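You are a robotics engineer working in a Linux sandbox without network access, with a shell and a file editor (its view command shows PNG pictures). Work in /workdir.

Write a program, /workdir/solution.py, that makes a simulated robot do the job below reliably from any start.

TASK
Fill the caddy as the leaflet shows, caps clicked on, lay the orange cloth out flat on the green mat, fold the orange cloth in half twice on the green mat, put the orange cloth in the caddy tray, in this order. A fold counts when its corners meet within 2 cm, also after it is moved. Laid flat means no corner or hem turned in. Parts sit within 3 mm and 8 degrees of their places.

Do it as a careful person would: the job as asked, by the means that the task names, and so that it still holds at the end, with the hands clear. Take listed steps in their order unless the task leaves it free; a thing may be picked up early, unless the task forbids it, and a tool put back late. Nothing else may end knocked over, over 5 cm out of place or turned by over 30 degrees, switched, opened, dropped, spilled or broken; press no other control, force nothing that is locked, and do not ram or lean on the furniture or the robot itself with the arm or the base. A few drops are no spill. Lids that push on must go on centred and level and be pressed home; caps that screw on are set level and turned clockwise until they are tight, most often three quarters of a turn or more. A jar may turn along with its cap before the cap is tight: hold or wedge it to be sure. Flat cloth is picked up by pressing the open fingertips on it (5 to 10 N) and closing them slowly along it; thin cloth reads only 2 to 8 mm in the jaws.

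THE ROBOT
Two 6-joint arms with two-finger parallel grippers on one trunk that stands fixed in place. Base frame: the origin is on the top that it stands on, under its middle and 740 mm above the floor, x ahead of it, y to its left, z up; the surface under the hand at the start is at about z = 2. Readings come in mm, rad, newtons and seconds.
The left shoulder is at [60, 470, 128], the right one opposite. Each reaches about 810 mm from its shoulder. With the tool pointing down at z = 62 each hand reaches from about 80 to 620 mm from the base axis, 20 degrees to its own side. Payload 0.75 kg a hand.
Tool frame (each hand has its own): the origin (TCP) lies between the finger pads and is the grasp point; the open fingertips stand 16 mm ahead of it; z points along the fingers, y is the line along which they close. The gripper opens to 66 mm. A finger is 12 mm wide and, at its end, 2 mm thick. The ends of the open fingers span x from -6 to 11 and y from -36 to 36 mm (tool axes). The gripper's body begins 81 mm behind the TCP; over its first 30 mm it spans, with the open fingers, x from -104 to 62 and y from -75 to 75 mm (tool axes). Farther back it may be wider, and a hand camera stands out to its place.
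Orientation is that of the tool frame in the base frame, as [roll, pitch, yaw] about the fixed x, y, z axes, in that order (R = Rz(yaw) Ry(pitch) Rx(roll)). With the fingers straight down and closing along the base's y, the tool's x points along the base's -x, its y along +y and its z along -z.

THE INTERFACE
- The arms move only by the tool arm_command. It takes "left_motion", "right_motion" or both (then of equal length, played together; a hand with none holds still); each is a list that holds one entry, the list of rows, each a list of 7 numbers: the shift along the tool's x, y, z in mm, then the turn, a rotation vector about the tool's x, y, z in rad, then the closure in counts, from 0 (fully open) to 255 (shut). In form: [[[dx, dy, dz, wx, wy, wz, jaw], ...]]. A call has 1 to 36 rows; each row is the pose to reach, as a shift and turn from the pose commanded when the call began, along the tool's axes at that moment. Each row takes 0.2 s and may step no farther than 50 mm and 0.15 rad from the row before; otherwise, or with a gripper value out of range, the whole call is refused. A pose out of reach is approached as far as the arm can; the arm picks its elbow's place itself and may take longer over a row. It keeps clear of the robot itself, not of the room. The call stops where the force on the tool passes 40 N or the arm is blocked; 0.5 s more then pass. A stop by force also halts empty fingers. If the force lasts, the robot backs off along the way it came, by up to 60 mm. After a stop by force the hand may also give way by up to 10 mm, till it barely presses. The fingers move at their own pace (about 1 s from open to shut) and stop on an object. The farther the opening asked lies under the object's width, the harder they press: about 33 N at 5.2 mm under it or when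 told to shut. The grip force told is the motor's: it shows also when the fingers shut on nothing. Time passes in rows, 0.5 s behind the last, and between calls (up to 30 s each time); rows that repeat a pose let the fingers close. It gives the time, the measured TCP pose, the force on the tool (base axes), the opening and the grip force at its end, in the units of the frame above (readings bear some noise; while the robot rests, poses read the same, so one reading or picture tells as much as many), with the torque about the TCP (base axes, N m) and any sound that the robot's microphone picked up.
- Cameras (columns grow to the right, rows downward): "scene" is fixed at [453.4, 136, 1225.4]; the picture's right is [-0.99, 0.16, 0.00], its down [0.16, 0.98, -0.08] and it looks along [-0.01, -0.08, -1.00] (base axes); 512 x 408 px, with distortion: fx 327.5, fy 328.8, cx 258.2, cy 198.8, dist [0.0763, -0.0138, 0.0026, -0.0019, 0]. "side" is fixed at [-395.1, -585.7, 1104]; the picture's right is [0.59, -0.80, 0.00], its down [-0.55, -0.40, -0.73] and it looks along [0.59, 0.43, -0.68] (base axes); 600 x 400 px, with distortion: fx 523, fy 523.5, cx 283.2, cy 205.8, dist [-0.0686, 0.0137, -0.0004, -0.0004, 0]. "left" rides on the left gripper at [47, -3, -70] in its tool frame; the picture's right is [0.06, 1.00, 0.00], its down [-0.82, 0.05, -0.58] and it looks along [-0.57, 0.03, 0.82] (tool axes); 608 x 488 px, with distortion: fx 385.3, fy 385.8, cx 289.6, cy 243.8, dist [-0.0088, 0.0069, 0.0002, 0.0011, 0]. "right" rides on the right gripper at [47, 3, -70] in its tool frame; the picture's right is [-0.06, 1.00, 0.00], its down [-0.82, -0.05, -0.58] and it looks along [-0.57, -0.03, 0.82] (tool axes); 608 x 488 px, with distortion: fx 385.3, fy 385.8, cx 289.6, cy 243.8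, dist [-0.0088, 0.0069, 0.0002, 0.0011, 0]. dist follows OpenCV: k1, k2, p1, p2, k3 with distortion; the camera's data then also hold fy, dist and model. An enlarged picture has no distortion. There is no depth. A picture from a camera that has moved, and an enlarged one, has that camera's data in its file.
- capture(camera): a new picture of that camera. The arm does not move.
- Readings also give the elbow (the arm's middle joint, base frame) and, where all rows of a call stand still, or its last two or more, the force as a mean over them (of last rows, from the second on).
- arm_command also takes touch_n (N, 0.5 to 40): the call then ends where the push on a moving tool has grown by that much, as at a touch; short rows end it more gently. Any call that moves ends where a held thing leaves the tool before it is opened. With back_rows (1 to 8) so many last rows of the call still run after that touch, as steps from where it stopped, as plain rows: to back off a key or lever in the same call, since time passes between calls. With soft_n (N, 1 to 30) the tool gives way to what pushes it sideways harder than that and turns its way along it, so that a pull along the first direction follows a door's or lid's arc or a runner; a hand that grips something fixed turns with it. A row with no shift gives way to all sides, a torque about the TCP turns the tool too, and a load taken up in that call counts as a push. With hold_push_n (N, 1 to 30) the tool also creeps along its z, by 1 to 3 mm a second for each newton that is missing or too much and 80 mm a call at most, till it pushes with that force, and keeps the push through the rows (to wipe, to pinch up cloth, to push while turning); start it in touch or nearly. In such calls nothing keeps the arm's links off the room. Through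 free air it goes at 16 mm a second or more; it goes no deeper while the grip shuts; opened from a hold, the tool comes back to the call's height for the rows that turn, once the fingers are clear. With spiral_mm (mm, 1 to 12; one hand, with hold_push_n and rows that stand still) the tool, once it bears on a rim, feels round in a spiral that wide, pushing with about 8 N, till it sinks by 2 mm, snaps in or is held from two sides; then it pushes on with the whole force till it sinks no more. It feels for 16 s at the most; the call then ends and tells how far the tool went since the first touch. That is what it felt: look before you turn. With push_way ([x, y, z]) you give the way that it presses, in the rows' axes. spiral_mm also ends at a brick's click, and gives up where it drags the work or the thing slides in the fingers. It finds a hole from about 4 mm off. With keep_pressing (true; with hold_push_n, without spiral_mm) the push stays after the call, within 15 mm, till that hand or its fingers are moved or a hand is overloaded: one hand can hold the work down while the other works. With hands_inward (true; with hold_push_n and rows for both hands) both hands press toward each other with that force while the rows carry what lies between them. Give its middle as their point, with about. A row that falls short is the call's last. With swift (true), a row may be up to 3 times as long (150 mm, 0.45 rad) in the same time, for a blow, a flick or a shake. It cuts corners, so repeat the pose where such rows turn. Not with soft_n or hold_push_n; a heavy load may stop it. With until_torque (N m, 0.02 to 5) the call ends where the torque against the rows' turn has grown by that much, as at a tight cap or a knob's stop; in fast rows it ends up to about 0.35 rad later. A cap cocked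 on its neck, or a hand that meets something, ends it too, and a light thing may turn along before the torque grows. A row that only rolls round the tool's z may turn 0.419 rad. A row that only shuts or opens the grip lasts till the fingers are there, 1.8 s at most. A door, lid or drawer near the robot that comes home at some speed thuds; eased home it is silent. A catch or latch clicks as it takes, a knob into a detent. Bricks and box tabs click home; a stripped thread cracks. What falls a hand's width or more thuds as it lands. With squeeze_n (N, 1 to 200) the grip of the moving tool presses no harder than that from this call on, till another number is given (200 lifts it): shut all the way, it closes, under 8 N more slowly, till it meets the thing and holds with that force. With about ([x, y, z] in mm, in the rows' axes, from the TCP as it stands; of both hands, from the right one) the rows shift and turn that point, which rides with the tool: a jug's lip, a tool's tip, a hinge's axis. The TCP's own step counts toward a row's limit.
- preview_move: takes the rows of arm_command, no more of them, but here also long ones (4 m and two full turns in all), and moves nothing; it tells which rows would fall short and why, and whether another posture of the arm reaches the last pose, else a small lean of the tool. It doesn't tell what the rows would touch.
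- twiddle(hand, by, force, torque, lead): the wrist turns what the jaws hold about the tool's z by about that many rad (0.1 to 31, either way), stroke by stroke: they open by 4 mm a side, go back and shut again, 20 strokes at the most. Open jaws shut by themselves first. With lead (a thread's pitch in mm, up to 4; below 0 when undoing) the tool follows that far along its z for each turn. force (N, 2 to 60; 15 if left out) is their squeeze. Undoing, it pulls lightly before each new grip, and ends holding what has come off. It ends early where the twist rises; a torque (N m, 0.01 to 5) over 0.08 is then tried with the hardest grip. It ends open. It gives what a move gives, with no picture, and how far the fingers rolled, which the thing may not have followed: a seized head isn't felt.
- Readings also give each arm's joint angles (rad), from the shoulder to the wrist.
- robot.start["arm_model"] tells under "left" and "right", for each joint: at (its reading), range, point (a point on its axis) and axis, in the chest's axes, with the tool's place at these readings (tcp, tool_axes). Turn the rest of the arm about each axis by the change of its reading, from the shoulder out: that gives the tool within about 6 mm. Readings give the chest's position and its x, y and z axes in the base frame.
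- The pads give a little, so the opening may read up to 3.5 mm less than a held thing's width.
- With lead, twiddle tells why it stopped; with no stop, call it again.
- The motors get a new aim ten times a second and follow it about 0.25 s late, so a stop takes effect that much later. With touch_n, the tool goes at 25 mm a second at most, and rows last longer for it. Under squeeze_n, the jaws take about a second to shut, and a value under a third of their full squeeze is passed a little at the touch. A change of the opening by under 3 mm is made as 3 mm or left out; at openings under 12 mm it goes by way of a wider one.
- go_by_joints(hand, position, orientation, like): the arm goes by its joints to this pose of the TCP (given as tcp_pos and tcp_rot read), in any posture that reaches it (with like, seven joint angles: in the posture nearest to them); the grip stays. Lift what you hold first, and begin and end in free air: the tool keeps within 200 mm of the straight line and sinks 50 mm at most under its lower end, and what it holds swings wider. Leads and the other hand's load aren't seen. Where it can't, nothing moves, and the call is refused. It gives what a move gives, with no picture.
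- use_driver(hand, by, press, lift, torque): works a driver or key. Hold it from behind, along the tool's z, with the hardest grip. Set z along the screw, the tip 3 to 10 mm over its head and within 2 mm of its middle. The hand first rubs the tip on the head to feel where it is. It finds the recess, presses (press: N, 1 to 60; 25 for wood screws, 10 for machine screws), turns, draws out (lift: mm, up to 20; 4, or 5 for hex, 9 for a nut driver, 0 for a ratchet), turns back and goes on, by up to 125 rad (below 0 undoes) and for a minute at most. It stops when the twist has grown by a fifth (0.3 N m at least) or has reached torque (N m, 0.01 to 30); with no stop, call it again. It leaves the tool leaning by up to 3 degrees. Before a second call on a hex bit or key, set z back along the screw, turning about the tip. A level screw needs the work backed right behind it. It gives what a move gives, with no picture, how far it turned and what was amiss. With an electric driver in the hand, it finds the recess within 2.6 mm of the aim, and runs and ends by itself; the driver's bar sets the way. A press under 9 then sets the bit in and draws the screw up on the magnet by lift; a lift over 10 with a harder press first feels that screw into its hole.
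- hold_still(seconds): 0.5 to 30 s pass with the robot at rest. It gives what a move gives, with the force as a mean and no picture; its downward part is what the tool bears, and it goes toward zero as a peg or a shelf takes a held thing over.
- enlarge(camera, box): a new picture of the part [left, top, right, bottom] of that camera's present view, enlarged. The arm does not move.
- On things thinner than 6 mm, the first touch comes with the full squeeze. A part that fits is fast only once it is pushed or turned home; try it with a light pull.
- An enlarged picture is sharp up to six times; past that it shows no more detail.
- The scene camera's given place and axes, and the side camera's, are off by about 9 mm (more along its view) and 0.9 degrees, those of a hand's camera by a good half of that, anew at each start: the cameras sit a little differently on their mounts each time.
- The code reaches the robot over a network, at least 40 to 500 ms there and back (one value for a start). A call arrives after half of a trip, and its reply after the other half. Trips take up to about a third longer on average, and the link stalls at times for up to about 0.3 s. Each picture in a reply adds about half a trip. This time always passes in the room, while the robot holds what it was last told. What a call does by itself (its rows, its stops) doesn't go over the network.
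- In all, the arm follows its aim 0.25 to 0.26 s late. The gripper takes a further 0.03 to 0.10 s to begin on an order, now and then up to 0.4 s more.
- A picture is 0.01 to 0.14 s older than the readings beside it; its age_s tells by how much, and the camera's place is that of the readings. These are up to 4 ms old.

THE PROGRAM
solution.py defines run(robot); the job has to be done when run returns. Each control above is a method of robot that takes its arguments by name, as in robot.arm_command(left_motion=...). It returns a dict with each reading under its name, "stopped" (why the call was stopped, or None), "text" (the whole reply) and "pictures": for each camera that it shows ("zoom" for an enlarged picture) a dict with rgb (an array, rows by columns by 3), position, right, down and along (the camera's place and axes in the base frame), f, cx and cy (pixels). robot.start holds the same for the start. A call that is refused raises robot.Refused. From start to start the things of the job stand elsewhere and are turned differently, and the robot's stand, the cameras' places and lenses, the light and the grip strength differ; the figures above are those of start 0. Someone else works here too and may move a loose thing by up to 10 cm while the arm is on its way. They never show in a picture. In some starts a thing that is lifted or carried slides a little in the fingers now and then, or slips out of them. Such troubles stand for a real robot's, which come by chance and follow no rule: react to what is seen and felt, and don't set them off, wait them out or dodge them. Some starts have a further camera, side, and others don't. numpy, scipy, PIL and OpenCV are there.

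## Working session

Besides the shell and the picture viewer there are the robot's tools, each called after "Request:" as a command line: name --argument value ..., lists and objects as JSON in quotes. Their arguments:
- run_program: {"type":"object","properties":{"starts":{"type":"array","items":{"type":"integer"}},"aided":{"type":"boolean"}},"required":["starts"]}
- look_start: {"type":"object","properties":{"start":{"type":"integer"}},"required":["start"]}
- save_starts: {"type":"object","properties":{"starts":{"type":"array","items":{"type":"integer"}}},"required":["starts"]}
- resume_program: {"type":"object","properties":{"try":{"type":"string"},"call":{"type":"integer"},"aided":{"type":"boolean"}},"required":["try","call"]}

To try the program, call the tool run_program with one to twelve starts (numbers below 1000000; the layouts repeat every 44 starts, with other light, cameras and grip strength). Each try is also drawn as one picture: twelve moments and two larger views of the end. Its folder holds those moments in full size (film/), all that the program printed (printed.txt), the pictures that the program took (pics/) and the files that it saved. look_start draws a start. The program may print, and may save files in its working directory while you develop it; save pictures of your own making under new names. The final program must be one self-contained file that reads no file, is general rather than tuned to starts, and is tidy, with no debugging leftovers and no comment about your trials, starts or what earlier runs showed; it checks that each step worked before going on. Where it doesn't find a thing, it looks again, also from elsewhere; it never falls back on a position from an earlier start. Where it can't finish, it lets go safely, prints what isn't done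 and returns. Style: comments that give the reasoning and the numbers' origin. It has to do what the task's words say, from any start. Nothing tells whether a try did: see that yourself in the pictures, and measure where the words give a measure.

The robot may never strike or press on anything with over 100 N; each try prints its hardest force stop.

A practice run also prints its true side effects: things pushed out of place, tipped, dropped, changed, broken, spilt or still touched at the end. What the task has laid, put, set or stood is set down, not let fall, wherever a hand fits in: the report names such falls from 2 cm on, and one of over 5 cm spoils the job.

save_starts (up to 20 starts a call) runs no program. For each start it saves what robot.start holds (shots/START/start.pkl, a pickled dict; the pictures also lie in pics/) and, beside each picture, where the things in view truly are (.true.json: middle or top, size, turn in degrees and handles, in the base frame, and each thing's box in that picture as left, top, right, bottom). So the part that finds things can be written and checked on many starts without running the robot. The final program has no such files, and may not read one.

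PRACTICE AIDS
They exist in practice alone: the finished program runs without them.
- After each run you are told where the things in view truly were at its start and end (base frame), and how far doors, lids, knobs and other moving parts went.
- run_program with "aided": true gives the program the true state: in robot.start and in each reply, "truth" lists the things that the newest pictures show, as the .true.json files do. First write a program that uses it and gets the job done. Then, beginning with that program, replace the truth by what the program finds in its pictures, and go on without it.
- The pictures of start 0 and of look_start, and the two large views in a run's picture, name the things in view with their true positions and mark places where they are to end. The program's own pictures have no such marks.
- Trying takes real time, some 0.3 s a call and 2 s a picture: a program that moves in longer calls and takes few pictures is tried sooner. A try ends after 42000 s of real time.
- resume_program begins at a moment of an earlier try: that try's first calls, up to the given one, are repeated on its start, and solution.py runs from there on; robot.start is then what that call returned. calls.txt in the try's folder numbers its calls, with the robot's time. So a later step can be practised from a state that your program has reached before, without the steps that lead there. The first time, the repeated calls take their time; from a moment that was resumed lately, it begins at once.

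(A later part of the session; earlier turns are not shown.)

```bash
cd /workdir; cat src/f_cloth.py | sed -n 1,420p
```

```text
# ---------------------------------------------------------------------------
# The cloth's outline on the table.
# ---------------------------------------------------------------------------

CLOTH_SIDE, CLOTH_TOP = 276.0, 3.0


def largest(mask):
    count, labels, stats, _ = cv2.connectedComponentsWithStats(mask.astype(np.uint8))
    return labels == 1 + np.argmax(stats[1:, cv2.CC_STAT_AREA]) if count > 1 else mask


def cloth_and_table(camera):
    """Where a picture shows the cloth, and where it shows the bare mat, table or caddy."""
    rgb = camera.rgb
    smooth = cv2.GaussianBlur(rgb.astype(np.float32), (0, 0), 0.7)
    cloth = grown(orange(rgb), 1) & (smooth[..., 0] > 1.12 * smooth[..., 1])
    cloth = binary_fill_holes(cv2.morphologyEx(cloth.astype(np.uint8), cv2.MORPH_OPEN, np.ones((2, 2))))
    # The glossy fingers mirror the table's blue.
    return cloth, grown(green(rgb) | blue(rgb), 2) & ~cloth & ~grown(robot_mask(rgb) | camera.fingers, 3)


class Vertex:
    """A point where the outline turns outward.

    A free corner of the cloth is sharp and square, with straight hems; where a fold or a crumple
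    makes the vertex, it seldom is all three.  `belief` tells from 0 to 1 how much it looks free.
    """

    def __init__(self, rim, place):
        nearest = np.argmin(length(rim - place))
        bend, middles, self.hems = min((self.sides(rim, nearest + k) for k in range(-8, 9, 2)), key=lambda s: s[0])
        steps = np.linalg.lstsq(self.hems.T * [1, -1], middles[1] - middles[0], rcond=None)[0]
        blunt = length(rim - middles[0] - steps[0] * self.hems[0]).min()
        skew = np.arcsin(np.clip(self.hems[0] @ self.hems[1], -1, 1))
        self.flaw = length([bend / 3, skew / 0.17, blunt / 3.5])
        self.place, self.belief = place, 1 / (1 + (self.flaw / 1.5) ** 4)
        self.outward = unit(place - rim[(nearest + np.arange(-40, 41)) % len(rim)].mean(0))

    def along_hem(self, side):
        """The way out along one hem: the one turned counter-clockwise from `outward` for side 1, the other for -1."""
        angle = max(side * wrap(bearing(-hem) - bearing(self.outward)) for hem in self.hems)
        return turn(Z * side * np.clip(angle, 0.5, 1.05)) @ self.outward

    @staticmethod
    def sides(rim, index):
        """Lines along the rim from 5 to 32 mm on either side, and how far the rim strays from them."""
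        points = rim[(index + np.outer([1, -1], np.arange(5, 32))) % len(rim)]
        middles, ways = points.mean(1), unit(points[:, 14:].mean(1) - points[:, :13].mean(1))
        return np.abs(np.cross(points - middles[:, None], ways[:, None])[..., 2]).max(1).sum(), middles, ways


class Outline:
    """The cloth's footprint, from pictures taken from several sides, in cells of 1 mm."""

    def __init__(self, cameras, around, half=330, z=CLOTH_TOP):
        self.cameras, self.origin = cameras, at_height(np.round(around) - half, z)
        size = (2 * half + 1,) * 2
        points = self.origin + np.stack([*np.indices(size), np.zeros(size)], -1)
        covered, bare = np.zeros((2, *size), bool)
        for camera in cameras:
            pixels = camera.project(points)
            for cells, mask in zip((covered, bare), cloth_and_table(camera)):
                cells |= sample(np.pad(mask, 1).astype(np.float32), pixels + 1) > 0.5
        # What stands high seems to lie farther off, so only what no picture shows bare is counted.
        self.mask = largest(covered & ~bare & (points[..., 0] < 620))
        self.area = self.mask.sum()
        self.found = self.area > 400
        if self.found:
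            self.middle = points[self.mask].mean(0)
            self.inside = distance_transform_edt(self.mask) - distance_transform_edt(~self.mask)
            contour = max(cv2.findContours(self.mask.astype(np.uint8), cv2.RETR_EXTERNAL, cv2.CHAIN_APPROX_NONE)[0], key=len)
            # So much of the rim has no bare table beside it: a finger or the picture's border cuts it.
            self.cut = self.world(contour[~grown(bare, 4)[contour[:, 0, 1], contour[:, 0, 0]]])
            rim = gaussian_filter1d(self.world(contour), 1.0, axis=0, mode="wrap")
            run = np.r_[0, np.cumsum(length(np.diff(rim, axis=0)))]
            self.rim = np.stack([np.interp(np.arange(run[-1]), run, rim[:, k]) for k in range(3)], -1)
            self.hull = self.world(cv2.approxPolyDP(cv2.convexHull(contour), 5.0, True))

    def world(self, contour):
        return self.origin + np.c_[contour[:, 0, ::-1], np.zeros(len(contour))]

    def vertices(self):
        return [Vertex(self.rim, place) for place in self.hull]

    def depth(self, points):
        """How far these points lie inside the footprint."""
        return sample(self.inside, (np.asarray(points) - self.origin)[..., 1::-1])

    def box(self, along):
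        """The smallest rectangle around the footprint: its axes, the first one nearest to `along`, and its size."""
        angle = np.radians(cv2.minAreaRect(self.rim[:, :2].astype(np.float32))[2])
        axes = turn(Z * (bearing(along) + wrap(4 * (angle - bearing(along))) / 4))
        return axes, np.ptp(self.rim @ axes[:, :2], axis=0)

    def corners(self, along):
        """The outermost points, seen along that way: far left, far right, near right, near left."""
        axes = self.box(along)[0]
        return np.array([self.farthest(axes @ way) for way in ([1, 1, 0], [1, -1, 0], [-1, -1, 0], [-1, 1, 0])])

    def farthest(self, way):
        return self.rim[np.argmax(self.rim @ way)]

    def squared(self, first, second):
        """Where the two sides meet that face these ways; that holds also if a finger hides the very corner."""
        near = self.rim[length(self.rim - self.farthest(first + second)) < 55]
        return first * (near @ first).max() + second * (near @ second).max() + self.origin[2] * Z

    def edge(self, point, inward, within=30):
        """Where a line that comes in this way meets the cloth, near this point."""
        line = point + np.arange(-within, within, 0.5)[:, None] * inward
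        inside = self.depth(line) > 0 if self.found else [True]
        if inside[0] or not np.any(inside):
            raise Setback("the cloth is not where it was")
        return line[np.argmax(inside)]

    def pinch_near(self, vertex, along, width, inset):
        """The spot nearest to a vertex where both fingertips, `width` apart, stand so far inside."""
        offsets = np.stack([*np.indices((61, 61)) * 2.0 - 60, np.zeros((61, 61))], -1).reshape(-1, 3)
        feet = np.array([a * width / 2 * along + b * 5 * np.cross(Z, along) for a in (-1, 1) for b in (-1, 1)])
        shortfall = np.maximum(0, inset - self.depth(vertex + offsets[:, None] + feet)).mean(1)
        return vertex + offsets[np.argmin(length(offsets) + 8 * shortfall)]


# ---------------------------------------------------------------------------
# Hands on the cloth.  A spot is where a hand's fingertips are, with the tool's axes.
# ---------------------------------------------------------------------------

PINCH_WIDTH, PINCH_FORCE = 36.0, 8.5
DRAG_LAG = 6.0  # how far a pressed hand trails its command
HELD = 0.7  # the jaws read 2 mm or more on cloth, and 0 on nothing
HAND = np.vstack([HAND_BODY, finger_points(PINCH_WIDTH)])
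# The tray's three walls, the block with the wells, and the parts that stand in them, as boxes in the caddy's axes.
FILLED_CADDY = [((-131, -100, 0), (-127, 100, 24)), ((-131, -100, 0), (65, -96, 24)), ((-131, 96, 0), (65, 100, 24)),
                ((65, -100, 0), (131, 100, 24)), ((86, -82, 0), (106, 0, 84)), ((76, -6, 0), (116, 34, 51)), ((80, 52, 0), (112, 84, 99))]


def tip_of(arm):
    return arm.pose[0] + arm.pose[1] @ TIP


def holds(arm):
    return arm.jaw == SHUT and arm.width > HELD


def yaw_along(way, near):
    """Of the two yaws at which the fingers close along this way, the one nearer to `near`."""
    return near + wrap(2 * (bearing(way) + np.pi / 2 - near)) / 2


def needed(pose):
    if not pose:
        raise Setback("a hand has no room there")
    return pose


def drawn_back(spot, distance):
    return tip_pose(spot[0] - distance * spot[1][:, 2], spot[1])


def apart(*poses):
    """Whether the two hands have room beside each other in these poses."""
    left, right = (place + HAND @ axes.T for place, axes in poses)
    return length(poses[0][0] - poses[1][0]) > 330 or cKDTree(left).query(right)[0].min() > 18


class ClothHands:
    def __init__(self, rig):
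        self.rig, self.mat = rig, rig.mat
        # The cloth is laid out as near to the robot's middle line as the mat allows.
        self.spot = self.mat.world([-20, min(-55 - self.mat.place[1], 58), CLOTH_TOP])
        self.along, self.left_way = self.mat.axes[:, 0], self.mat.axes[:, 1]
        self.tried = []  # where the cloth was held in vain since it was last laid
        self.closed = []  # the vertices of a folded cloth at which it has no corner
        self.busy = False  # whether the hands may still be at the cloth

    def note(self, *a):
        pass

    def gap(self, pose):
        """The room between a hand and the furniture, the caddy, and the parts that stand in its wells."""
        points = pose[0] + HAND @ pose[1].T
        own = self.rig.caddy.own(points)
        return min(room_gap(self.mat, points), *(box_gap(own, *box).min() for box in FILLED_CADDY))

    def hand_at(self, arm, tip, yaw, grounded=False, planning=False):
        """The pose with the fingertips at `tip`, leaning as little as reach and room ask; None if there is none.

        On the table the hand leans only about the line of its fingertips, so that both touch.
        Plans leave some reach in hand for what a closer look may change.
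        """
        own = arm.heading(tip)
        for elbow, lean in itertools.product((0.72, 0.55)[:2 - planning], np.arange(0, 0.61 if grounded else 1.01, 0.05)):
            axes = tool_axes(yaw, lean * np.sign(np.cos(yaw - own))) if grounded else tool_axes(own, lean, own - yaw)
            if arm.reaches(tip_pose(tip, axes), elbow) and self.gap(tip_pose(tip, axes)) > (8 if elbow > 0.7 else 3):
                return tip_pose(tip, axes)
        return None

    def eased(self, arm, tip, axes):
        """The pose with the fingertips at `tip`, leant away from the shoulder where the reach asks for it."""
        poses = [tip_pose(tip, turn(np.cross(level(arm.heading(tip)), Z) * lean) @ axes) for lean in np.arange(0, 0.71, 0.05)]
        return next((pose for pose in poses if arm.reaches(pose, 0.7)), poses[-1])

    def facing(self, arm, tip, axes):
        """A pose 100 mm from the spot, with that in the camera's view."""
        poses = [drawn_back((tip, turn(np.cross(level(arm.heading(tip)), Z) * lean) @ axes), 100) for lean in np.arange(0, 0.71, 0.05)]
        return next((pose for pose in poses if arm.reaches(pose, 0.7)), poses[-1])

    def look(self, around, distance=470, whole=True):
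        """The cloth's outline, seen from above by the hands that are free.

        They turn and look again while fingers hide a part of it, or of its part around that place.
        """
        rig, cameras = self.rig, []
        arms = [arm for arm in rig.arms if not holds(arm)]
        for spin in (0, 0.7, -0.7):
            views = {}
            for arm in arms:
                poses = (rig.view_of(arm, around, 0, lean, spin, distance, 0.15) for lean in np.arange(0.0, 0.9, 0.1))
                views[arm] = next((pose for pose in poses if arm.reaches(pose, 0.6)), rig.home(arm))
            rig.swing(views, jaws={arm: 0 for arm in arms})
            cameras += [rig.look(arm) for arm in arms]
            outline = Outline(cameras, around)
            if not outline.found or (whole | (length(outline.cut - around) < 90)).sum() < 8:
                break
        return outline

    def find(self, around):
        """Looks for the cloth there, and then all over the table."""
        for place in [around] + [self.mat.world([x, y, 0]) for x, y in ((0, -330), (0, 0), (-120, -200), (-50, 250))]:
            outline = self.look(place)
            if outline.found and length(outline.middle - place) > 120:
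                outline = self.look(outline.middle)
            if outline.area > 6000:
                return outline
        raise Trouble("the cloth was not found")

    def hover(self, poses):
        """Brings these hands to their poses, and any other empty one out of their way."""
        rig = self.rig
        if len(poses) == 1:
            rig.swing({arm: poses.get(arm) or rig.home(arm) for arm in rig.arms if not holds(arm)})
            return
        # The hands turn while they are well apart, and then come in straight.
        wide = {}
        for arm, (place, axes) in poses.items():
            options = [(place + share * unit(rig.home(arm)[0] - place), axes) for share in (90, 60, 30)]
            wide[arm] = next((pose for pose in options if arm.reaches(pose) and self.gap(pose) > 7), poses[arm])
        rig.swing({arm: rig.home(arm) for arm in rig.arms})
        rig.swing(wide)
        rig.move({arm: [pose] for arm, pose in poses.items()})

    def pressing(self, arms, force):
        """Options for a call that presses straight down.  Two hands can only press along their fingers."""
        return dict(hold_push_n=force, **({"push_way": (arms[0].aim[1].T @ -Z).tolist()} if len(arms) == 1 else {}))

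    def touch(self, spots, width, force):
        """Sets the fingertips on the cloth, so far apart."""
        rig, arms = self.rig, list(spots)
        rig.move({arm: [tip_pose(tip + 30 * Z, axes)] for arm, (tip, axes) in spots.items()},
                 jaws={arm: jaw_for(width) for arm in arms})
        rig.settle(arms, 1.5, 2)
        rig.move({arm: [tip_pose(tip + 4 * Z, axes)] for arm, (tip, axes) in spots.items()}, speed=60, free=False)
        rig.stay({arm: arm.jaw for arm in arms}, rows=3, **self.pressing(arms, force))

    def slide(self, orders, force, lag=DRAG_LAG):
        """Each hand shifts along the table in step with its slowly working fingers; orders are (shift, jaw)."""
        rows = {}
        for arm, (shift, jaw) in orders.items():
            before, arm.jaw = jaw_for(arm.width), jaw
            shares = (jaw_steps(arm, 6) - before) / (jaw - before) if abs(jaw - before) > 20 else np.linspace(0, 1, 7)[1:]
            ahead = lag * shift / max(length(shift), 1)
            rows[arm] = [tuple((place + ahead + share * shift, axes) for place, axes in (arm.reading, arm.aim)) for share in shares]
        self.rig.send(rows, gradually=True, **(self.pressing(list(orders), force) if force else {}))
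        for arm in orders:
            arm.goal, arm.target = arm.q, None

    def pinch(self, spots, width):
        """Gathers a ridge between the pressed fingertips."""
        self.touch(spots, width, PINCH_FORCE)
        self.slide({arm: (0 * Z, SHUT) for arm in spots}, PINCH_FORCE)
        self.note("pinch")

    @staticmethod
    def check_hold(arms):
        if not all(map(holds, arms)):
            raise Setback("the cloth slipped out")

    def wipings(self, arm, start, shift):
        """The tool's axes with which a wipe has room; first those with the fingertips one behind the other."""
        ahead = yaw_along(shift, arm.heading(start))
        for spin in sorted(np.arange(-2.8, 2.81, 0.4), key=abs):
            poses = [self.hand_at(arm, start + step, ahead + spin, True) for step in (0 * Z, shift, 70 * Z)]
            if all(poses):
                axes = max((pose[1] for pose in poses[:2]), key=lambda axes: axes[2, 2])
                if all(self.gap(tip_pose(start + share * shift, axes)) > 3 for share in (0, 0.5, 1)):
                    yield axes

    def lift(self, arms, height):
        for arm in arms:
            arm.target = None
        self.rig.move({arm: [self.eased(arm, tip_of(arm) + height * Z, arm.pose[1])] for arm in arms}, speed=120, free=False)
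        for arm in arms:
            self.rig.fix_aim(arm)

    def let_go(self):
        """Leaves what the hands still hold of the cloth on the mat, and takes them away."""
        rig = self.rig
        last = next((arm for arm in rig.arms if holds(arm) and np.any(np.abs(self.mat.own(tip_of(arm))) > [*MAT_HALF, 40])), None)
        others = [arm for arm in rig.arms if arm is not last]
        rig.stay({arm: jaw_for(max(arm.width, 50)) for arm in others}, rows=2)
        rig.go_home(others)
        if last:
            # It comes down aslant, toward the hand's own side, so that the cloth doesn't pile up.
            rig.rise([last])
            rig.fix_aim(last)
            side = np.sign(last.shoulder[1]) * Y
            for place in (at_height(290 * X - 60 * side, 290), at_height(self.spot - 20 * X + 140 * side, 16)):
                rig.swing({last: self.eased(last, place, tool_axes(last.heading(place)))})
            self.tried.append(place)
            rig.stay({last: jaw_for(50)}, rows=2)
            rig.go_home([last])
        self.busy = False


# ---------------------------------------------------------------------------
# Laying the cloth out flat.
#
# A cloth that hangs from one corner has the opposite one lowest, and one that hangs from both has
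# the other two lowest.  So the right hand trails the heap out by a corner, the left takes the far
# one, and they lay the cloth down as a triangle.  The right hand changes over to its apex, and
# they lay it again from these two neighbours.  The last wrinkles are wiped out.
# ---------------------------------------------------------------------------

# The trail runs near the robot, where the right hand gets high enough and the left one reaches its far end.
TRAIL_START, TRAIL_END = np.array([230.0, 20.0, CLOTH_TOP]), np.array([230.0, -415.0, CLOTH_TOP])

NARROWEST = 185.0  # between upright hands, each 150 mm wide
# A corner that lies flat has less flaw than the first; one whose tip is turned in, more than the
# second.  In between are tips that only curl up a little.
CLEAN, CURLED = 1.9, 3.3
RUBS = 6
TIME_LIMIT = 2400.0  # s; the whole job takes about 700 s when nothing goes wrong


class Pinch:
    """One fingertip stays at `anchor`, and the other comes to it from `anchor + PINCH_WIDTH * out`."""

    def __init__(self, hands, arm, anchor, out, yaw, vertex):
        self.hands, self.arm, self.anchor, self.out, self.yaw, self.vertex = hands, arm, anchor, out, yaw, vertex
        self.beyond, self.planned_only = vertex.place - anchor, True

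    def moved(self, anchor, angle=0.0):
        other = copy.copy(self)
        other.anchor, other.yaw = anchor, self.yaw + angle
        other.out, other.beyond = turn(Z * angle) @ self.out, turn(Z * angle) @ self.beyond
        return other

    def open_pose(self, height=0.0, grounded=True):
        tip = self.anchor + self.out * PINCH_WIDTH / 2 + Z * height
        return self.hands.hand_at(self.arm, tip, self.yaw, grounded, self.planned_only)

    def pose(self, height=0.0, grounded=False):
        return self.hands.hand_at(self.arm, self.anchor + Z * height, self.yaw, grounded, self.planned_only)


def trail_turn(vertex):
    """The turn that has a vertex lead the trail, as far as the wrist allows."""
    return np.clip(wrap(bearing(-Y) - bearing(vertex.outward)), -1.6, 1.6)


class Flattening(ClothHands):
    def plan_pinch(self, arm, outline, vertex, out, angle=0.0):
        """A pinch that closes along `out`, which is along a hem: the cloth buckles most readily that way.

        Of the two yaws that do so, the hand takes the one that suits a later turn by `angle`.
        """
        own = arm.heading(vertex.place) - angle / 2
        for twist in (0, 0.2, -0.2, 0.4, -0.4):
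            along = turn(Z * twist) @ out
            anchor = outline.pinch_near(vertex.place, along, PINCH_WIDTH, 7) - along * PINCH_WIDTH / 2
            pinch = Pinch(self, arm, anchor, along, yaw_along(along, own), vertex)
            if pinch.open_pose(0) and pinch.open_pose(110, False) and pinch.pose(0, True) and pinch.pose(40):
                return pinch
        return None

    def take(self, outline, pinches):
        """Each hand pinches up its vertex, after a look from close by; one that misses tries farther in."""
        rig, cameras = self.rig, outline.cameras
        self.tried += [p.vertex.place for p in pinches]
        self.hover({p.arm: p.open_pose(110, False) for p in pinches})
        # At a folded cloth's rim the fingers would get the lower layers too.
        insets, self.closed = (16, 12, 7) if self.closed else (7, 11, 16), []
        for inset in insets:
            spots = {}
            for p in pinches:
                close = Outline(cameras + [rig.picture(p.arm)], p.vertex.place, 110)
                near = close.rim[length(close.rim - p.vertex.place) < 48] if close.found else []
                if not len(near):
                    raise Setback("the cloth is not where it was")
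                vertex = near[np.argmax(near @ p.vertex.outward)]
                middle = close.pinch_near(vertex, p.out, PINCH_WIDTH, inset)
                p.anchor = middle - p.out * PINCH_WIDTH / 2
                p.beyond, p.planned_only = vertex - p.anchor, False
                spots[p.arm] = (middle, needed(p.open_pose())[1])
            self.touch(spots, PINCH_WIDTH, 6)
            self.slide({p.arm: (-PINCH_WIDTH / 2 * p.out, SHUT) for p in pinches}, 6)
            self.note("shut")
            pinches, cameras = [p for p in pinches if not holds(p.arm)], []
            if not pinches:
                return
            self.lift([p.arm for p in pinches], 35)
            rig.move({p.arm: [needed(p.open_pose(110, False))] for p in pinches}, jaws={p.arm: 0 for p in pinches})
        raise Setback("the pinch missed the cloth")

    def release(self, pinches, height=5):
        """Lets go just above the table: a tip that is turned under would be pressed into a lasting crease.
```

```bash
cd /workdir; cat src/f_cloth.py | sed -n 420,760p
```

```text
        The inner finger stays, and the outer one brushes the ridge outward.
        """
        self.rig.move({p.arm: [needed(p.pose(height))] for p in pinches}, speed=50, free=False)
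        self.slide({p.arm: (22 * p.out, jaw_for(44)) for p in pinches}, 0, 2)
        self.note("open")
        self.lift([p.arm for p in pinches], 120)

    def trail_path(self, pinch, angle, scale=1.0):
        """Up to where the cloth hangs free, and down to the right at a flat angle; `scale` is for a cloth that hangs short."""
        way = scale * (TRAIL_END - TRAIL_START)
        stages = [(pinch.anchor, 40, 0), (0.6 * pinch.anchor + 0.4 * TRAIL_START, 230, 0.3), (TRAIL_START - 60 * Y, 372 * scale, 1),
                  (TRAIL_START, 372 * scale, 1), (TRAIL_START + 0.3 * way, 300 * scale, 1), (TRAIL_START + 0.88 * way, 30, 1), (TRAIL_START + way, 24, 1)]
        path = [needed(pinch.moved(place, angle * share).pose(height)) for place, height, share in stages]
        return needed(pinch.arm.follows(path) and path), pinch.moved(TRAIL_START + way, angle)

    def take_first(self, outline):
        """The right hand pinches up the vertex that is most like a free corner, and sticks out the most."""
        # On a tight heap few vertices look like corners, so there it counts more which is handy.
        looks, handy = (1, 1) if outline.area < 0.235 * CLOTH_SIDE ** 2 else (1.5, 0.2)

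        def worth(vertex):
            offset = vertex.place - outline.middle
            return (looks * vertex.belief + (length(offset) - handy * offset[1]) / 200
                    - sum(length(vertex.place - place) < 25 for place in self.tried + 2 * self.closed))

        for vertex, side in itertools.product(sorted(outline.vertices(), key=worth, reverse=True), (1, -1)):
            try:
                pinch = needed(self.plan_pinch(self.rig.right, outline, vertex, vertex.along_hem(side), trail_turn(vertex)))
                self.trail_path(pinch, trail_turn(vertex))
            except Setback:
                continue
            self.note("trail", outline, [vertex])
            self.take(outline, [pinch])
            return pinch
        self.fetch(outline)
        raise Setback("the cloth lay out of the right hand's reach")

    def fetch(self, outline):
        """Takes hold of the cloth anywhere, so that let_go() brings it to the mat."""
        for place in sorted(outline.rim[::25], key=lambda place: length(place - self.spot)):
            tip = outline.pinch_near(place, Y, 44, 12) + 14 * Z
            for arm in self.rig.arms:
                pose = self.hand_at(arm, tip, yaw_along(Y, arm.heading(tip)), True)
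                if pose and outline.depth([tip])[0] > 10:
                    self.hover({arm: self.eased(arm, tip + 110 * Z, pose[1])})
                    self.pinch({arm: (tip, pose[1])}, 44)
                    self.lift([arm], 90)
                    return
        raise Trouble("the cloth lies out of reach")

    def look_closely(self, place):
        outline = self.look(place, 340, False)
        if not outline.found:
            raise Setback("the cloth is not where it was")
        return outline

    def take_opposite(self, outline):
        """The right hand trails the cloth out and keeps hold; the left one pinches up the corner that came last."""
        rig = self.rig
        held = self.take_first(outline)
        angle, scale = trail_turn(held.vertex), 1.0
        for _ in range(3):
            path, held = self.trail_path(held, angle, scale)
            rig.move({held.arm: path[:4]}, speed=170, turning=0.9, rest=2, free=False)
            rig.move({held.arm: path[4:]}, speed=170, free=False)
            self.check_hold([held.arm])
            outline = self.look_closely(held.anchor + 330 * scale * Y)
            vertex = Vertex(outline.rim, outline.farthest(Y))
            pinch = next(filter(None, (self.plan_pinch(rig.left, outline, vertex, vertex.along_hem(side), np.pi / 4) for side in (-1, 1))), None)
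            self.note("far %.1f/%.0f%s" % (vertex.flaw, length(vertex.place - held.anchor), "-" if not pinch else "S" if pinch.out[0] < 0 else "T"), outline, [vertex])
            if pinch:
                self.take(outline, [pinch])
                return pinch, held
            # A cloth that hung short has ended beyond the left hand's reach, so it is trailed again, less far.
            angle, scale = 0, np.clip((length(vertex.place - held.anchor) + 10) / 372, 0.65, scale - 0.05)
            rig.swing({rig.left: rig.home(rig.left)})
        raise Setback("the far corner is out of reach")

    def room_for(self, poses):
        """A pose in which the left hand, with the corner that it holds, is out of the way of the right one in these."""
        left = self.rig.left
        away = np.cross(Z, unit(at_height(tip_of(left) - poses[0][0], 0)))
        options = (tip_pose(tip_of(left) + rise * Z, turn(away * lean) @ left.pose[1])
                   for rise in (0, 20, 40, 60) for lean in (0, 0.25, 0.4, 0.55))
        return next((option for option in options if left.reaches(option) and self.gap(option) > 3
                     and all(apart(option, pose) for pose in poses)), None)

    def swing_top_layer(self, apex, pivot):
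        """No picture tells which of two corners lies on top.  But a wipe takes only the top layer
        along, so the right hand swings that out beyond the other.  False if it has no room to."""
        arm = self.rig.right
        start, shift = apex + 55 * self.along + 3 * Z, 50 * np.cross(Z, unit(at_height(pivot - apex, 0)))
        for axes in itertools.islice(self.wipings(arm, start, shift), 9):
            room = self.room_for([tip_pose(start + step, axes) for step in (0 * Z, shift, 80 * Z)])
            if room:
                self.rig.move({self.rig.left: [room]}, free=False)
                self.hover({arm: self.eased(arm, start + 80 * Z, axes)})
                self.touch({arm: (start, axes)}, 14, 4)
                self.slide({arm: (shift, arm.jaw)}, 4)
                self.lift([arm], 110)
                return True
        return False

    def take_apex(self, held, other):
        """The right hand lets its end of the triangle go, and pinches up the top layer's corner at the apex."""
        arm = self.rig.right
        self.release([other], 10)
        outline = self.look_closely((held.anchor + other.anchor) / 2 - 195 * self.along)
        apex = outline.farthest(-self.along)
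        self.note("wipe", outline, [Vertex(outline.rim, apex)])
        if self.swing_top_layer(apex, held.anchor):
            outline = self.look_closely(apex + 20 * self.left_way)
        vertex = max(outline.vertices(), key=lambda v: v.place @ (0.35 * self.left_way - self.along) - 4 * min(v.flaw, 5))
        self.note("apex %.1f" % vertex.flaw, outline, [vertex])
        angle = wrap(bearing(self.left_way) - bearing(held.anchor - vertex.place))
        pinch = needed(self.plan_pinch(arm, outline, vertex, vertex.along_hem(-1), angle))
        self.rig.move({held.arm: [needed(self.room_for([pinch.pose(0, True), pinch.open_pose(110, False)]))]}, free=False)
        self.take(outline, [pinch])
        return held, pinch

    def lay_paths(self, pinches, lead, span, scale=1.0):
        """Both hands' paths up to where the cloth hangs, out to `span`, and down to where it lies.

        The hands go the way `lead`, and the cloth follows them; `scale` is for a shorter one.
        """
        line, middle = pinches[0].anchor - pinches[1].anchor, (pinches[0].anchor + pinches[1].anchor) / 2
        angle = wrap(bearing(self.left_way) - bearing(line))
        left, right = (turn(Z * angle) @ p.beyond for p in pinches)
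        # The hands use all the room between the easel and the robot.  The left one keeps to its
        # place beside the caddy, however far the right one goes out.
        start = self.spot - 200 * lead + (CLOTH_SIDE / 2 - left @ self.left_way) * self.left_way
        gathered = max(0, (left + right) @ lead / 2)
        end, scale = start + (scale * 372 - gathered) * lead, min(scale, 1 - gathered / CLOTH_SIDE)

        def held(left, share, distance):
            places = left, left - distance * turn(Z * angle * share) @ unit(line)
            return [p.moved(place, angle * share) for p, place in zip(pinches, places)]

        stages, first = [], max(NARROWEST, length(line))
        for share in np.linspace(0, 1, 5):
            place = middle + (start - first / 2 * self.left_way - middle) * share + first / 2 * turn(Z * angle * share) @ unit(line)
            stages.append((held(place, share, first), min(305, 45 + 400 * share)))
        # The hem touches down with the hands at about 250 mm.  A flat descent there keeps it from turning under.
        stages += [(held(place, 1, span), height) for place, height in
                   ((start, 305), (start + 30 * scale * lead, 268 * scale), (start + 140 * scale * lead, 195 * scale), (end - 45 * lead, 30), (end, 24))]
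        poses = [[needed(p.pose(height)) for p in pair] for pair, height in stages]
        paths = dict(zip(self.rig.arms, map(list, zip(*poses))))
        if pinches[0].planned_only:
            needed(all(apart(*pair) for pair in poses) and all(arm.follows(path) for arm, path in paths.items()))
        return paths, stages[-1][0]

    def lay(self, pinches, lead, scale=1.0):
        """Hangs the cloth taut between the hands and lays it down.  Returns the pinches, still held just above the table."""
        rig = self.rig
        asked = max(NARROWEST, length(pinches[0].anchor - pinches[1].anchor))
        paths = self.lay_paths(pinches, lead, asked, scale)[0]
        rig.move({arm: path[:5] for arm, path in paths.items()}, speed=160, turning=0.8, rest=1, free=False)
        # The right hand steps outward until the hands no longer get apart: then the cloth is taut.
        span = first = length(tip_of(rig.left) - tip_of(rig.right))
        while asked < 322:
            asked += 15
            rig.move({rig.right: [self.lay_paths(pinches, lead, asked, scale)[0][rig.right][5]]}, free=False)
            before, span = span, length(tip_of(rig.left) - tip_of(rig.right))
            if span - before < 8:
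                break
        self.note("taut %.0f from %.0f asked %.0f F%.0f" % (span, first, asked, rig.right.force[1] - rig.left.force[1]))
        self.check_hold(rig.arms)
        paths, ends = self.lay_paths(pinches, lead, span + 2, scale)
        rig.move({arm: path[6:] for arm, path in paths.items()}, speed=140, free=False)
        self.note("laid")
        self.check_hold(rig.arms)
        self.tried = []
        return ends

    def open_up(self, outline):
        """Lays the cloth out, however it lies."""
        held = self.lay(self.take_opposite(outline), self.along, 0.75)
        # Hands that got less far apart hold no opposite corners, and what they have laid has no apex.
        if length(held[0].anchor - held[1].anchor) > CLOTH_SIDE + 14:
            held = self.lay(self.take_apex(*held), -self.along)
        self.release(held)

    def lay_again(self, outline):
        """Lays an open cloth anew from two clean neighbouring corners; False if the hands find no such pair."""
        offers = []
        for pair in itertools.permutations(outline.vertices(), 2):
            line = pair[0].place - pair[1].place
            angle, aside = wrap(bearing(self.left_way) - bearing(line)), np.cross(Z, unit(line))
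            aside *= np.sign((pair[0].place - outline.middle) @ aside)
            # No cloth lies beyond the line between neighbours.
            if (225 < length(line) < 290 and abs(angle) < 2.0 and max(v.flaw for v in pair) < 2.3 and sum(v.flaw for v in pair) < 3.3
                    and ((outline.rim - pair[0].place) @ aside).max() < 20
                    and not any(length(v.place - place) < 25 for v in pair for place in self.tried + self.closed)):
                cost = pair[0].flaw + pair[1].flaw + abs(angle) / 2 + (CLOTH_SIDE - length(line)) / 20
                # A pinch along the hem between the hands tends to roll the side hem under, so it is the second choice.
                for hems in itertools.product((1, -1), repeat=2):
                    offers.append((cost + hems.count(-1), pair, np.sign(np.cross(line, aside)[2]) * np.array([1, -1]) * hems, angle, aside))
        for _, pair, sides, angle, aside in sorted(offers, key=lambda offer: offer[0]):
            pinches = [self.plan_pinch(arm, outline, vertex, vertex.along_hem(side), angle)
                       for arm, vertex, side in zip(self.rig.arms, pair, sides)]
            # The same face stays up.
            lead = self.along * np.sign(turn(Z * angle) @ aside @ self.along)
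            try:
                needed(all(pinches) and all(apart(*poses) for poses in itertools.product(
                    *((p.open_pose(), p.pose(0, True), p.open_pose(110, False)) for p in pinches))))
                self.lay_paths(pinches, lead, length(pinches[0].anchor - pinches[1].anchor))
            except Setback:
                continue
            self.note("pair 0", outline, pair)
            self.take(outline, pinches)
            self.release(self.lay(pinches, lead))
            return True
        return False

    def stroke(self, outline, sign, least):
        """Presses on both far corners (sign 1) or both near ones, and draws them to their places, or beyond.

        That straightens their hem and the sides, and unrolls what is turned under at the other end.
        """
        rig, out = self.rig, sign * self.along
        corners = outline.corners(X)[[0, 1] if sign > 0 else [3, 2]]
        shifts = self.spot + CLOTH_SIDE / 2 * out + (CLOTH_SIDE / 2 + 4) * np.outer([1, -1], self.left_way) - corners
        shifts += out * max(0, least - (shifts @ out).mean())
        # Cloth can only be drawn: what the hands have in common sideways must not outweigh the pull.
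        common, pull = shifts.mean(0) @ self.left_way, (shifts @ out).mean()
        shifts -= (common - np.clip(common, -pull / 2, pull / 2)) * self.left_way
        spots = {}
        for arm, corner, shift in zip(rig.arms, corners, shifts):
            options = []
            for spin in np.arange(-2.8, 2.81, 0.4):
                yaw = arm.heading(corner) + spin
                tip = outline.pinch_near(corner, level(yaw + np.pi / 2), 14, 8)
                poses = [self.hand_at(arm, tip + step, yaw, True) for step in (0 * Z, 1.2 * shift, 70 * Z)]
                if all(poses) and self.gap(tip_pose(tip, poses[1][1])) > 5:
                    options.append((max(pose[1][2, 2] for pose in poses) + 0.02 * abs(spin), tip, poses[1][1]))
            spots[arm] = min(needed(options), key=lambda option: option[0])[1:]
        self.hover({arm: self.eased(arm, tip + 80 * Z, axes) for arm, (tip, axes) in spots.items()})
        self.touch(spots, 14, 4)
        self.slide({arm: (shift, arm.jaw) for arm, shift in zip(rig.arms, shifts)}, 4)
        self.note("stroked %s" % shifts[:, :2].round().tolist())
        self.lift(rig.arms, 110)

    def rub_out(self, outline, index, reach):
        """One hand pins the cloth down, and the other rubs outward over a corner whose very tip is turned in.

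        Such a tip is jammed in its crease, and stays so when the cloth is only hung up or drawn along.
        """
        arm, other = self.rig.arms[::1 if index in (0, 3) else -1]
        out = outline.box(X)[0] @ unit([(1, 1, 0), (1, -1, 0), (-1, -1, 0), (-1, 1, 0)][index])
        ahead = outline.rim @ out
        start = outline.rim[ahead > ahead.max() - 8].mean(0) - 15 * out
        pin = start - 220 * out
        spots = needed(next(({arm: (start, first), other: (pin, second)}
                             for first, second in itertools.product(self.wipings(arm, start, reach * out), self.wipings(other, pin, out))
                             if apart(tip_pose(start, first), tip_pose(pin, second))), None))
        self.hover({hand: self.eased(hand, tip + 80 * Z, axes) for hand, (tip, axes) in spots.items()})
        self.touch({other: spots[other]}, 0, 8)
        self.rig.stay({other: SHUT}, rows=6, keep_pressing=True, hold_push_n=22, push_way=(other.sinking_way() @ other.aim[1]).tolist())
        self.touch({arm: spots[arm]}, 0, 5)
        self.note("rubbing %s" % tip_of(arm).round())
        self.slide({arm: (reach * out, SHUT)}, 5)
        self.note("rubbed %s" % tip_of(arm).round())
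        for hand in spots:
            self.lift([hand], 110)

    def in_place(self, outline, shortest):
        """Whether the corners are in their places on the mat, with the whole cloth between them."""
        corners = outline.corners(X)
        off = np.abs(self.mat.own(corners) - self.mat.own(self.spot))[:, :2] - CLOTH_SIDE / 2
        return (outline.area > 0.96 * CLOTH_SIDE ** 2 and length(corners - np.roll(corners, 1, 0)).min() > shortest
                and np.all(np.abs(off) < [20, 32]) and np.all(np.abs(self.mat.own(corners)[:, :2]) < MAT_HALF))

    def flatten(self, around):
        """Returns the outline of the cloth, flat on the mat."""
        strokes = rubs = lays = sign = 0
        drawn = set()  # the blunt corners that the last stroke, at the other end, should have unrolled
        while self.rig.time < TIME_LIMIT:
            try:
                if self.busy:
                    self.let_go()
                outline = self.find(around)
                around, share, corners = outline.middle, outline.area / CLOTH_SIDE ** 2, outline.corners(X)
                sides = length(corners - np.roll(corners, 1, 0))
                flaws = np.array([Vertex(outline.rim, corner).flaw for corner in corners])
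                # Beside a hem that stays short, even a small flaw is a pleat that is jammed.
                pleated = (np.minimum(sides, np.roll(sides, -1)) < CLOTH_SIDE - 16) & (flaws > CLEAN) & (strokes + rubs > 2)
                jammed = set(np.nonzero(pleated | (flaws > CURLED))[0])
                blunt = jammed if strokes + rubs > 1 else set(np.nonzero(flaws > CLEAN)[0])
                self.note("square %.3f sides %s flaws %s off %s" % (share, sides.round(), flaws.round(1), (around - self.spot)[:2].round()))
                # A low wrinkle that three strokes have left in a hem is put up with.
                if not blunt and self.in_place(outline, CLOTH_SIDE - (9 if strokes < 3 else 16)):
                    return outline
                if rubs >= RUBS and len(blunt) == 1 and self.in_place(outline, CLOTH_SIDE - 22):
                    print("The tip of one corner of the cloth stays turned in.")
                    return outline
                stuck, drawn, self.busy = drawn & jammed, set(), True
                if stuck and share > 0.92 and rubs < RUBS:
                    strokes, rubs = 0, rubs + 1
                    self.note("rub %d" % min(stuck), outline)
                    self.rub_out(outline, min(stuck), 34 + 8 * ((rubs - 1) % 3))
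                elif (share > (0.82 if sides[1::2].mean() > 243 else 0.89) and length(around - self.spot) < 90
                      and strokes < (6 if share > 0.95 else 4)):
                    # The ends take turns, and the first is the one that has farther to go.  A hem
                    # that is turned under at the other end takes twice its width to unroll.
                    sign = -sign if strokes else np.sign((self.spot - around) @ self.along)
                    strokes, drawn = strokes + 1, blunt & ({2, 3} if sign > 0 else {0, 1})
                    self.note("smooth", outline)
                    self.stroke(outline, sign, np.clip(2 * (CLOTH_SIDE - 4 - sides[::2].mean()), 36 if drawn else 8, 52))
                else:
                    strokes, lays, around = 0, lays + 1, self.spot
                    if lays > 2 or not self.lay_again(outline):
                        lays = 0
                        self.open_up(outline)
                self.busy = False
            except Setback as setback:
                self.note("setback %s" % setback)
                self.busy = True
        raise Trouble("there is no time left to lay the cloth out anew")
```

```bash
cd /workdir; cat f3.py | head -40
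```

```text
# f3.py RUNS : corners by layer (L2,L3,L4 minus L1; along,inward,z) at each box check
import sys,glob,re,numpy as np
def fmt(v): return '%3.0f%4.0f%3.0f'%tuple(v)
for r in sys.argv[1:]:
  for f in sorted(glob.glob(f'runs/{r}_start*/out.txt')):
    order=None;rows=[];prev=''
    for l in open(f):
        m=re.match(r'K #(\d+) .*?\|(.*?)\| (\[.*?\]) \|(\[\[.*\]\]) (\S+) (\S+)',l)
        if not m: continue
        C=np.array(eval(m[4]),float); tag=m[2].split()[0]
        if tag=='flat': order=[np.argmax(C@w) for w in([1,1,0],[1,-1,0],[-1,-1,0],[-1,1,0])]; rows.append([]); stage=0
        if tag=='box' and order is not None:
            K=C[order]
            if np.linalg.norm(K[:,None]-K,axis=-1).max()>200: rows[-1].append('F1 far'+fmt(K[1]-K[0])[:7]+' near'+fmt(K[2]-K[3])[:7]); continue
            tray=K[0,1]>0
            # along, inward
            d=K-K[0]; d[:,2]=K[:,2]
            if tray: a=np.array([-.2,-.98,0]); d=np.c_[d@a,d@np.cross([0,0,1],a),d[:,2]]
            rows[-1].append(('T' if tray else 'M')+('i' if prev=='ironed' else ' ')+'%3.0f['%np.linalg.norm(K[:,None]-K,axis=-1).max()+'|'.join(fmt(v) for v in d[1:])+']')
        if tag!='box': prev=tag if tag in('ironed','off') else prev
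    for row in rows:
        if len(row)>1: print(f[5:-8].replace('_start',':').ljust(7),' '.join(row))
```

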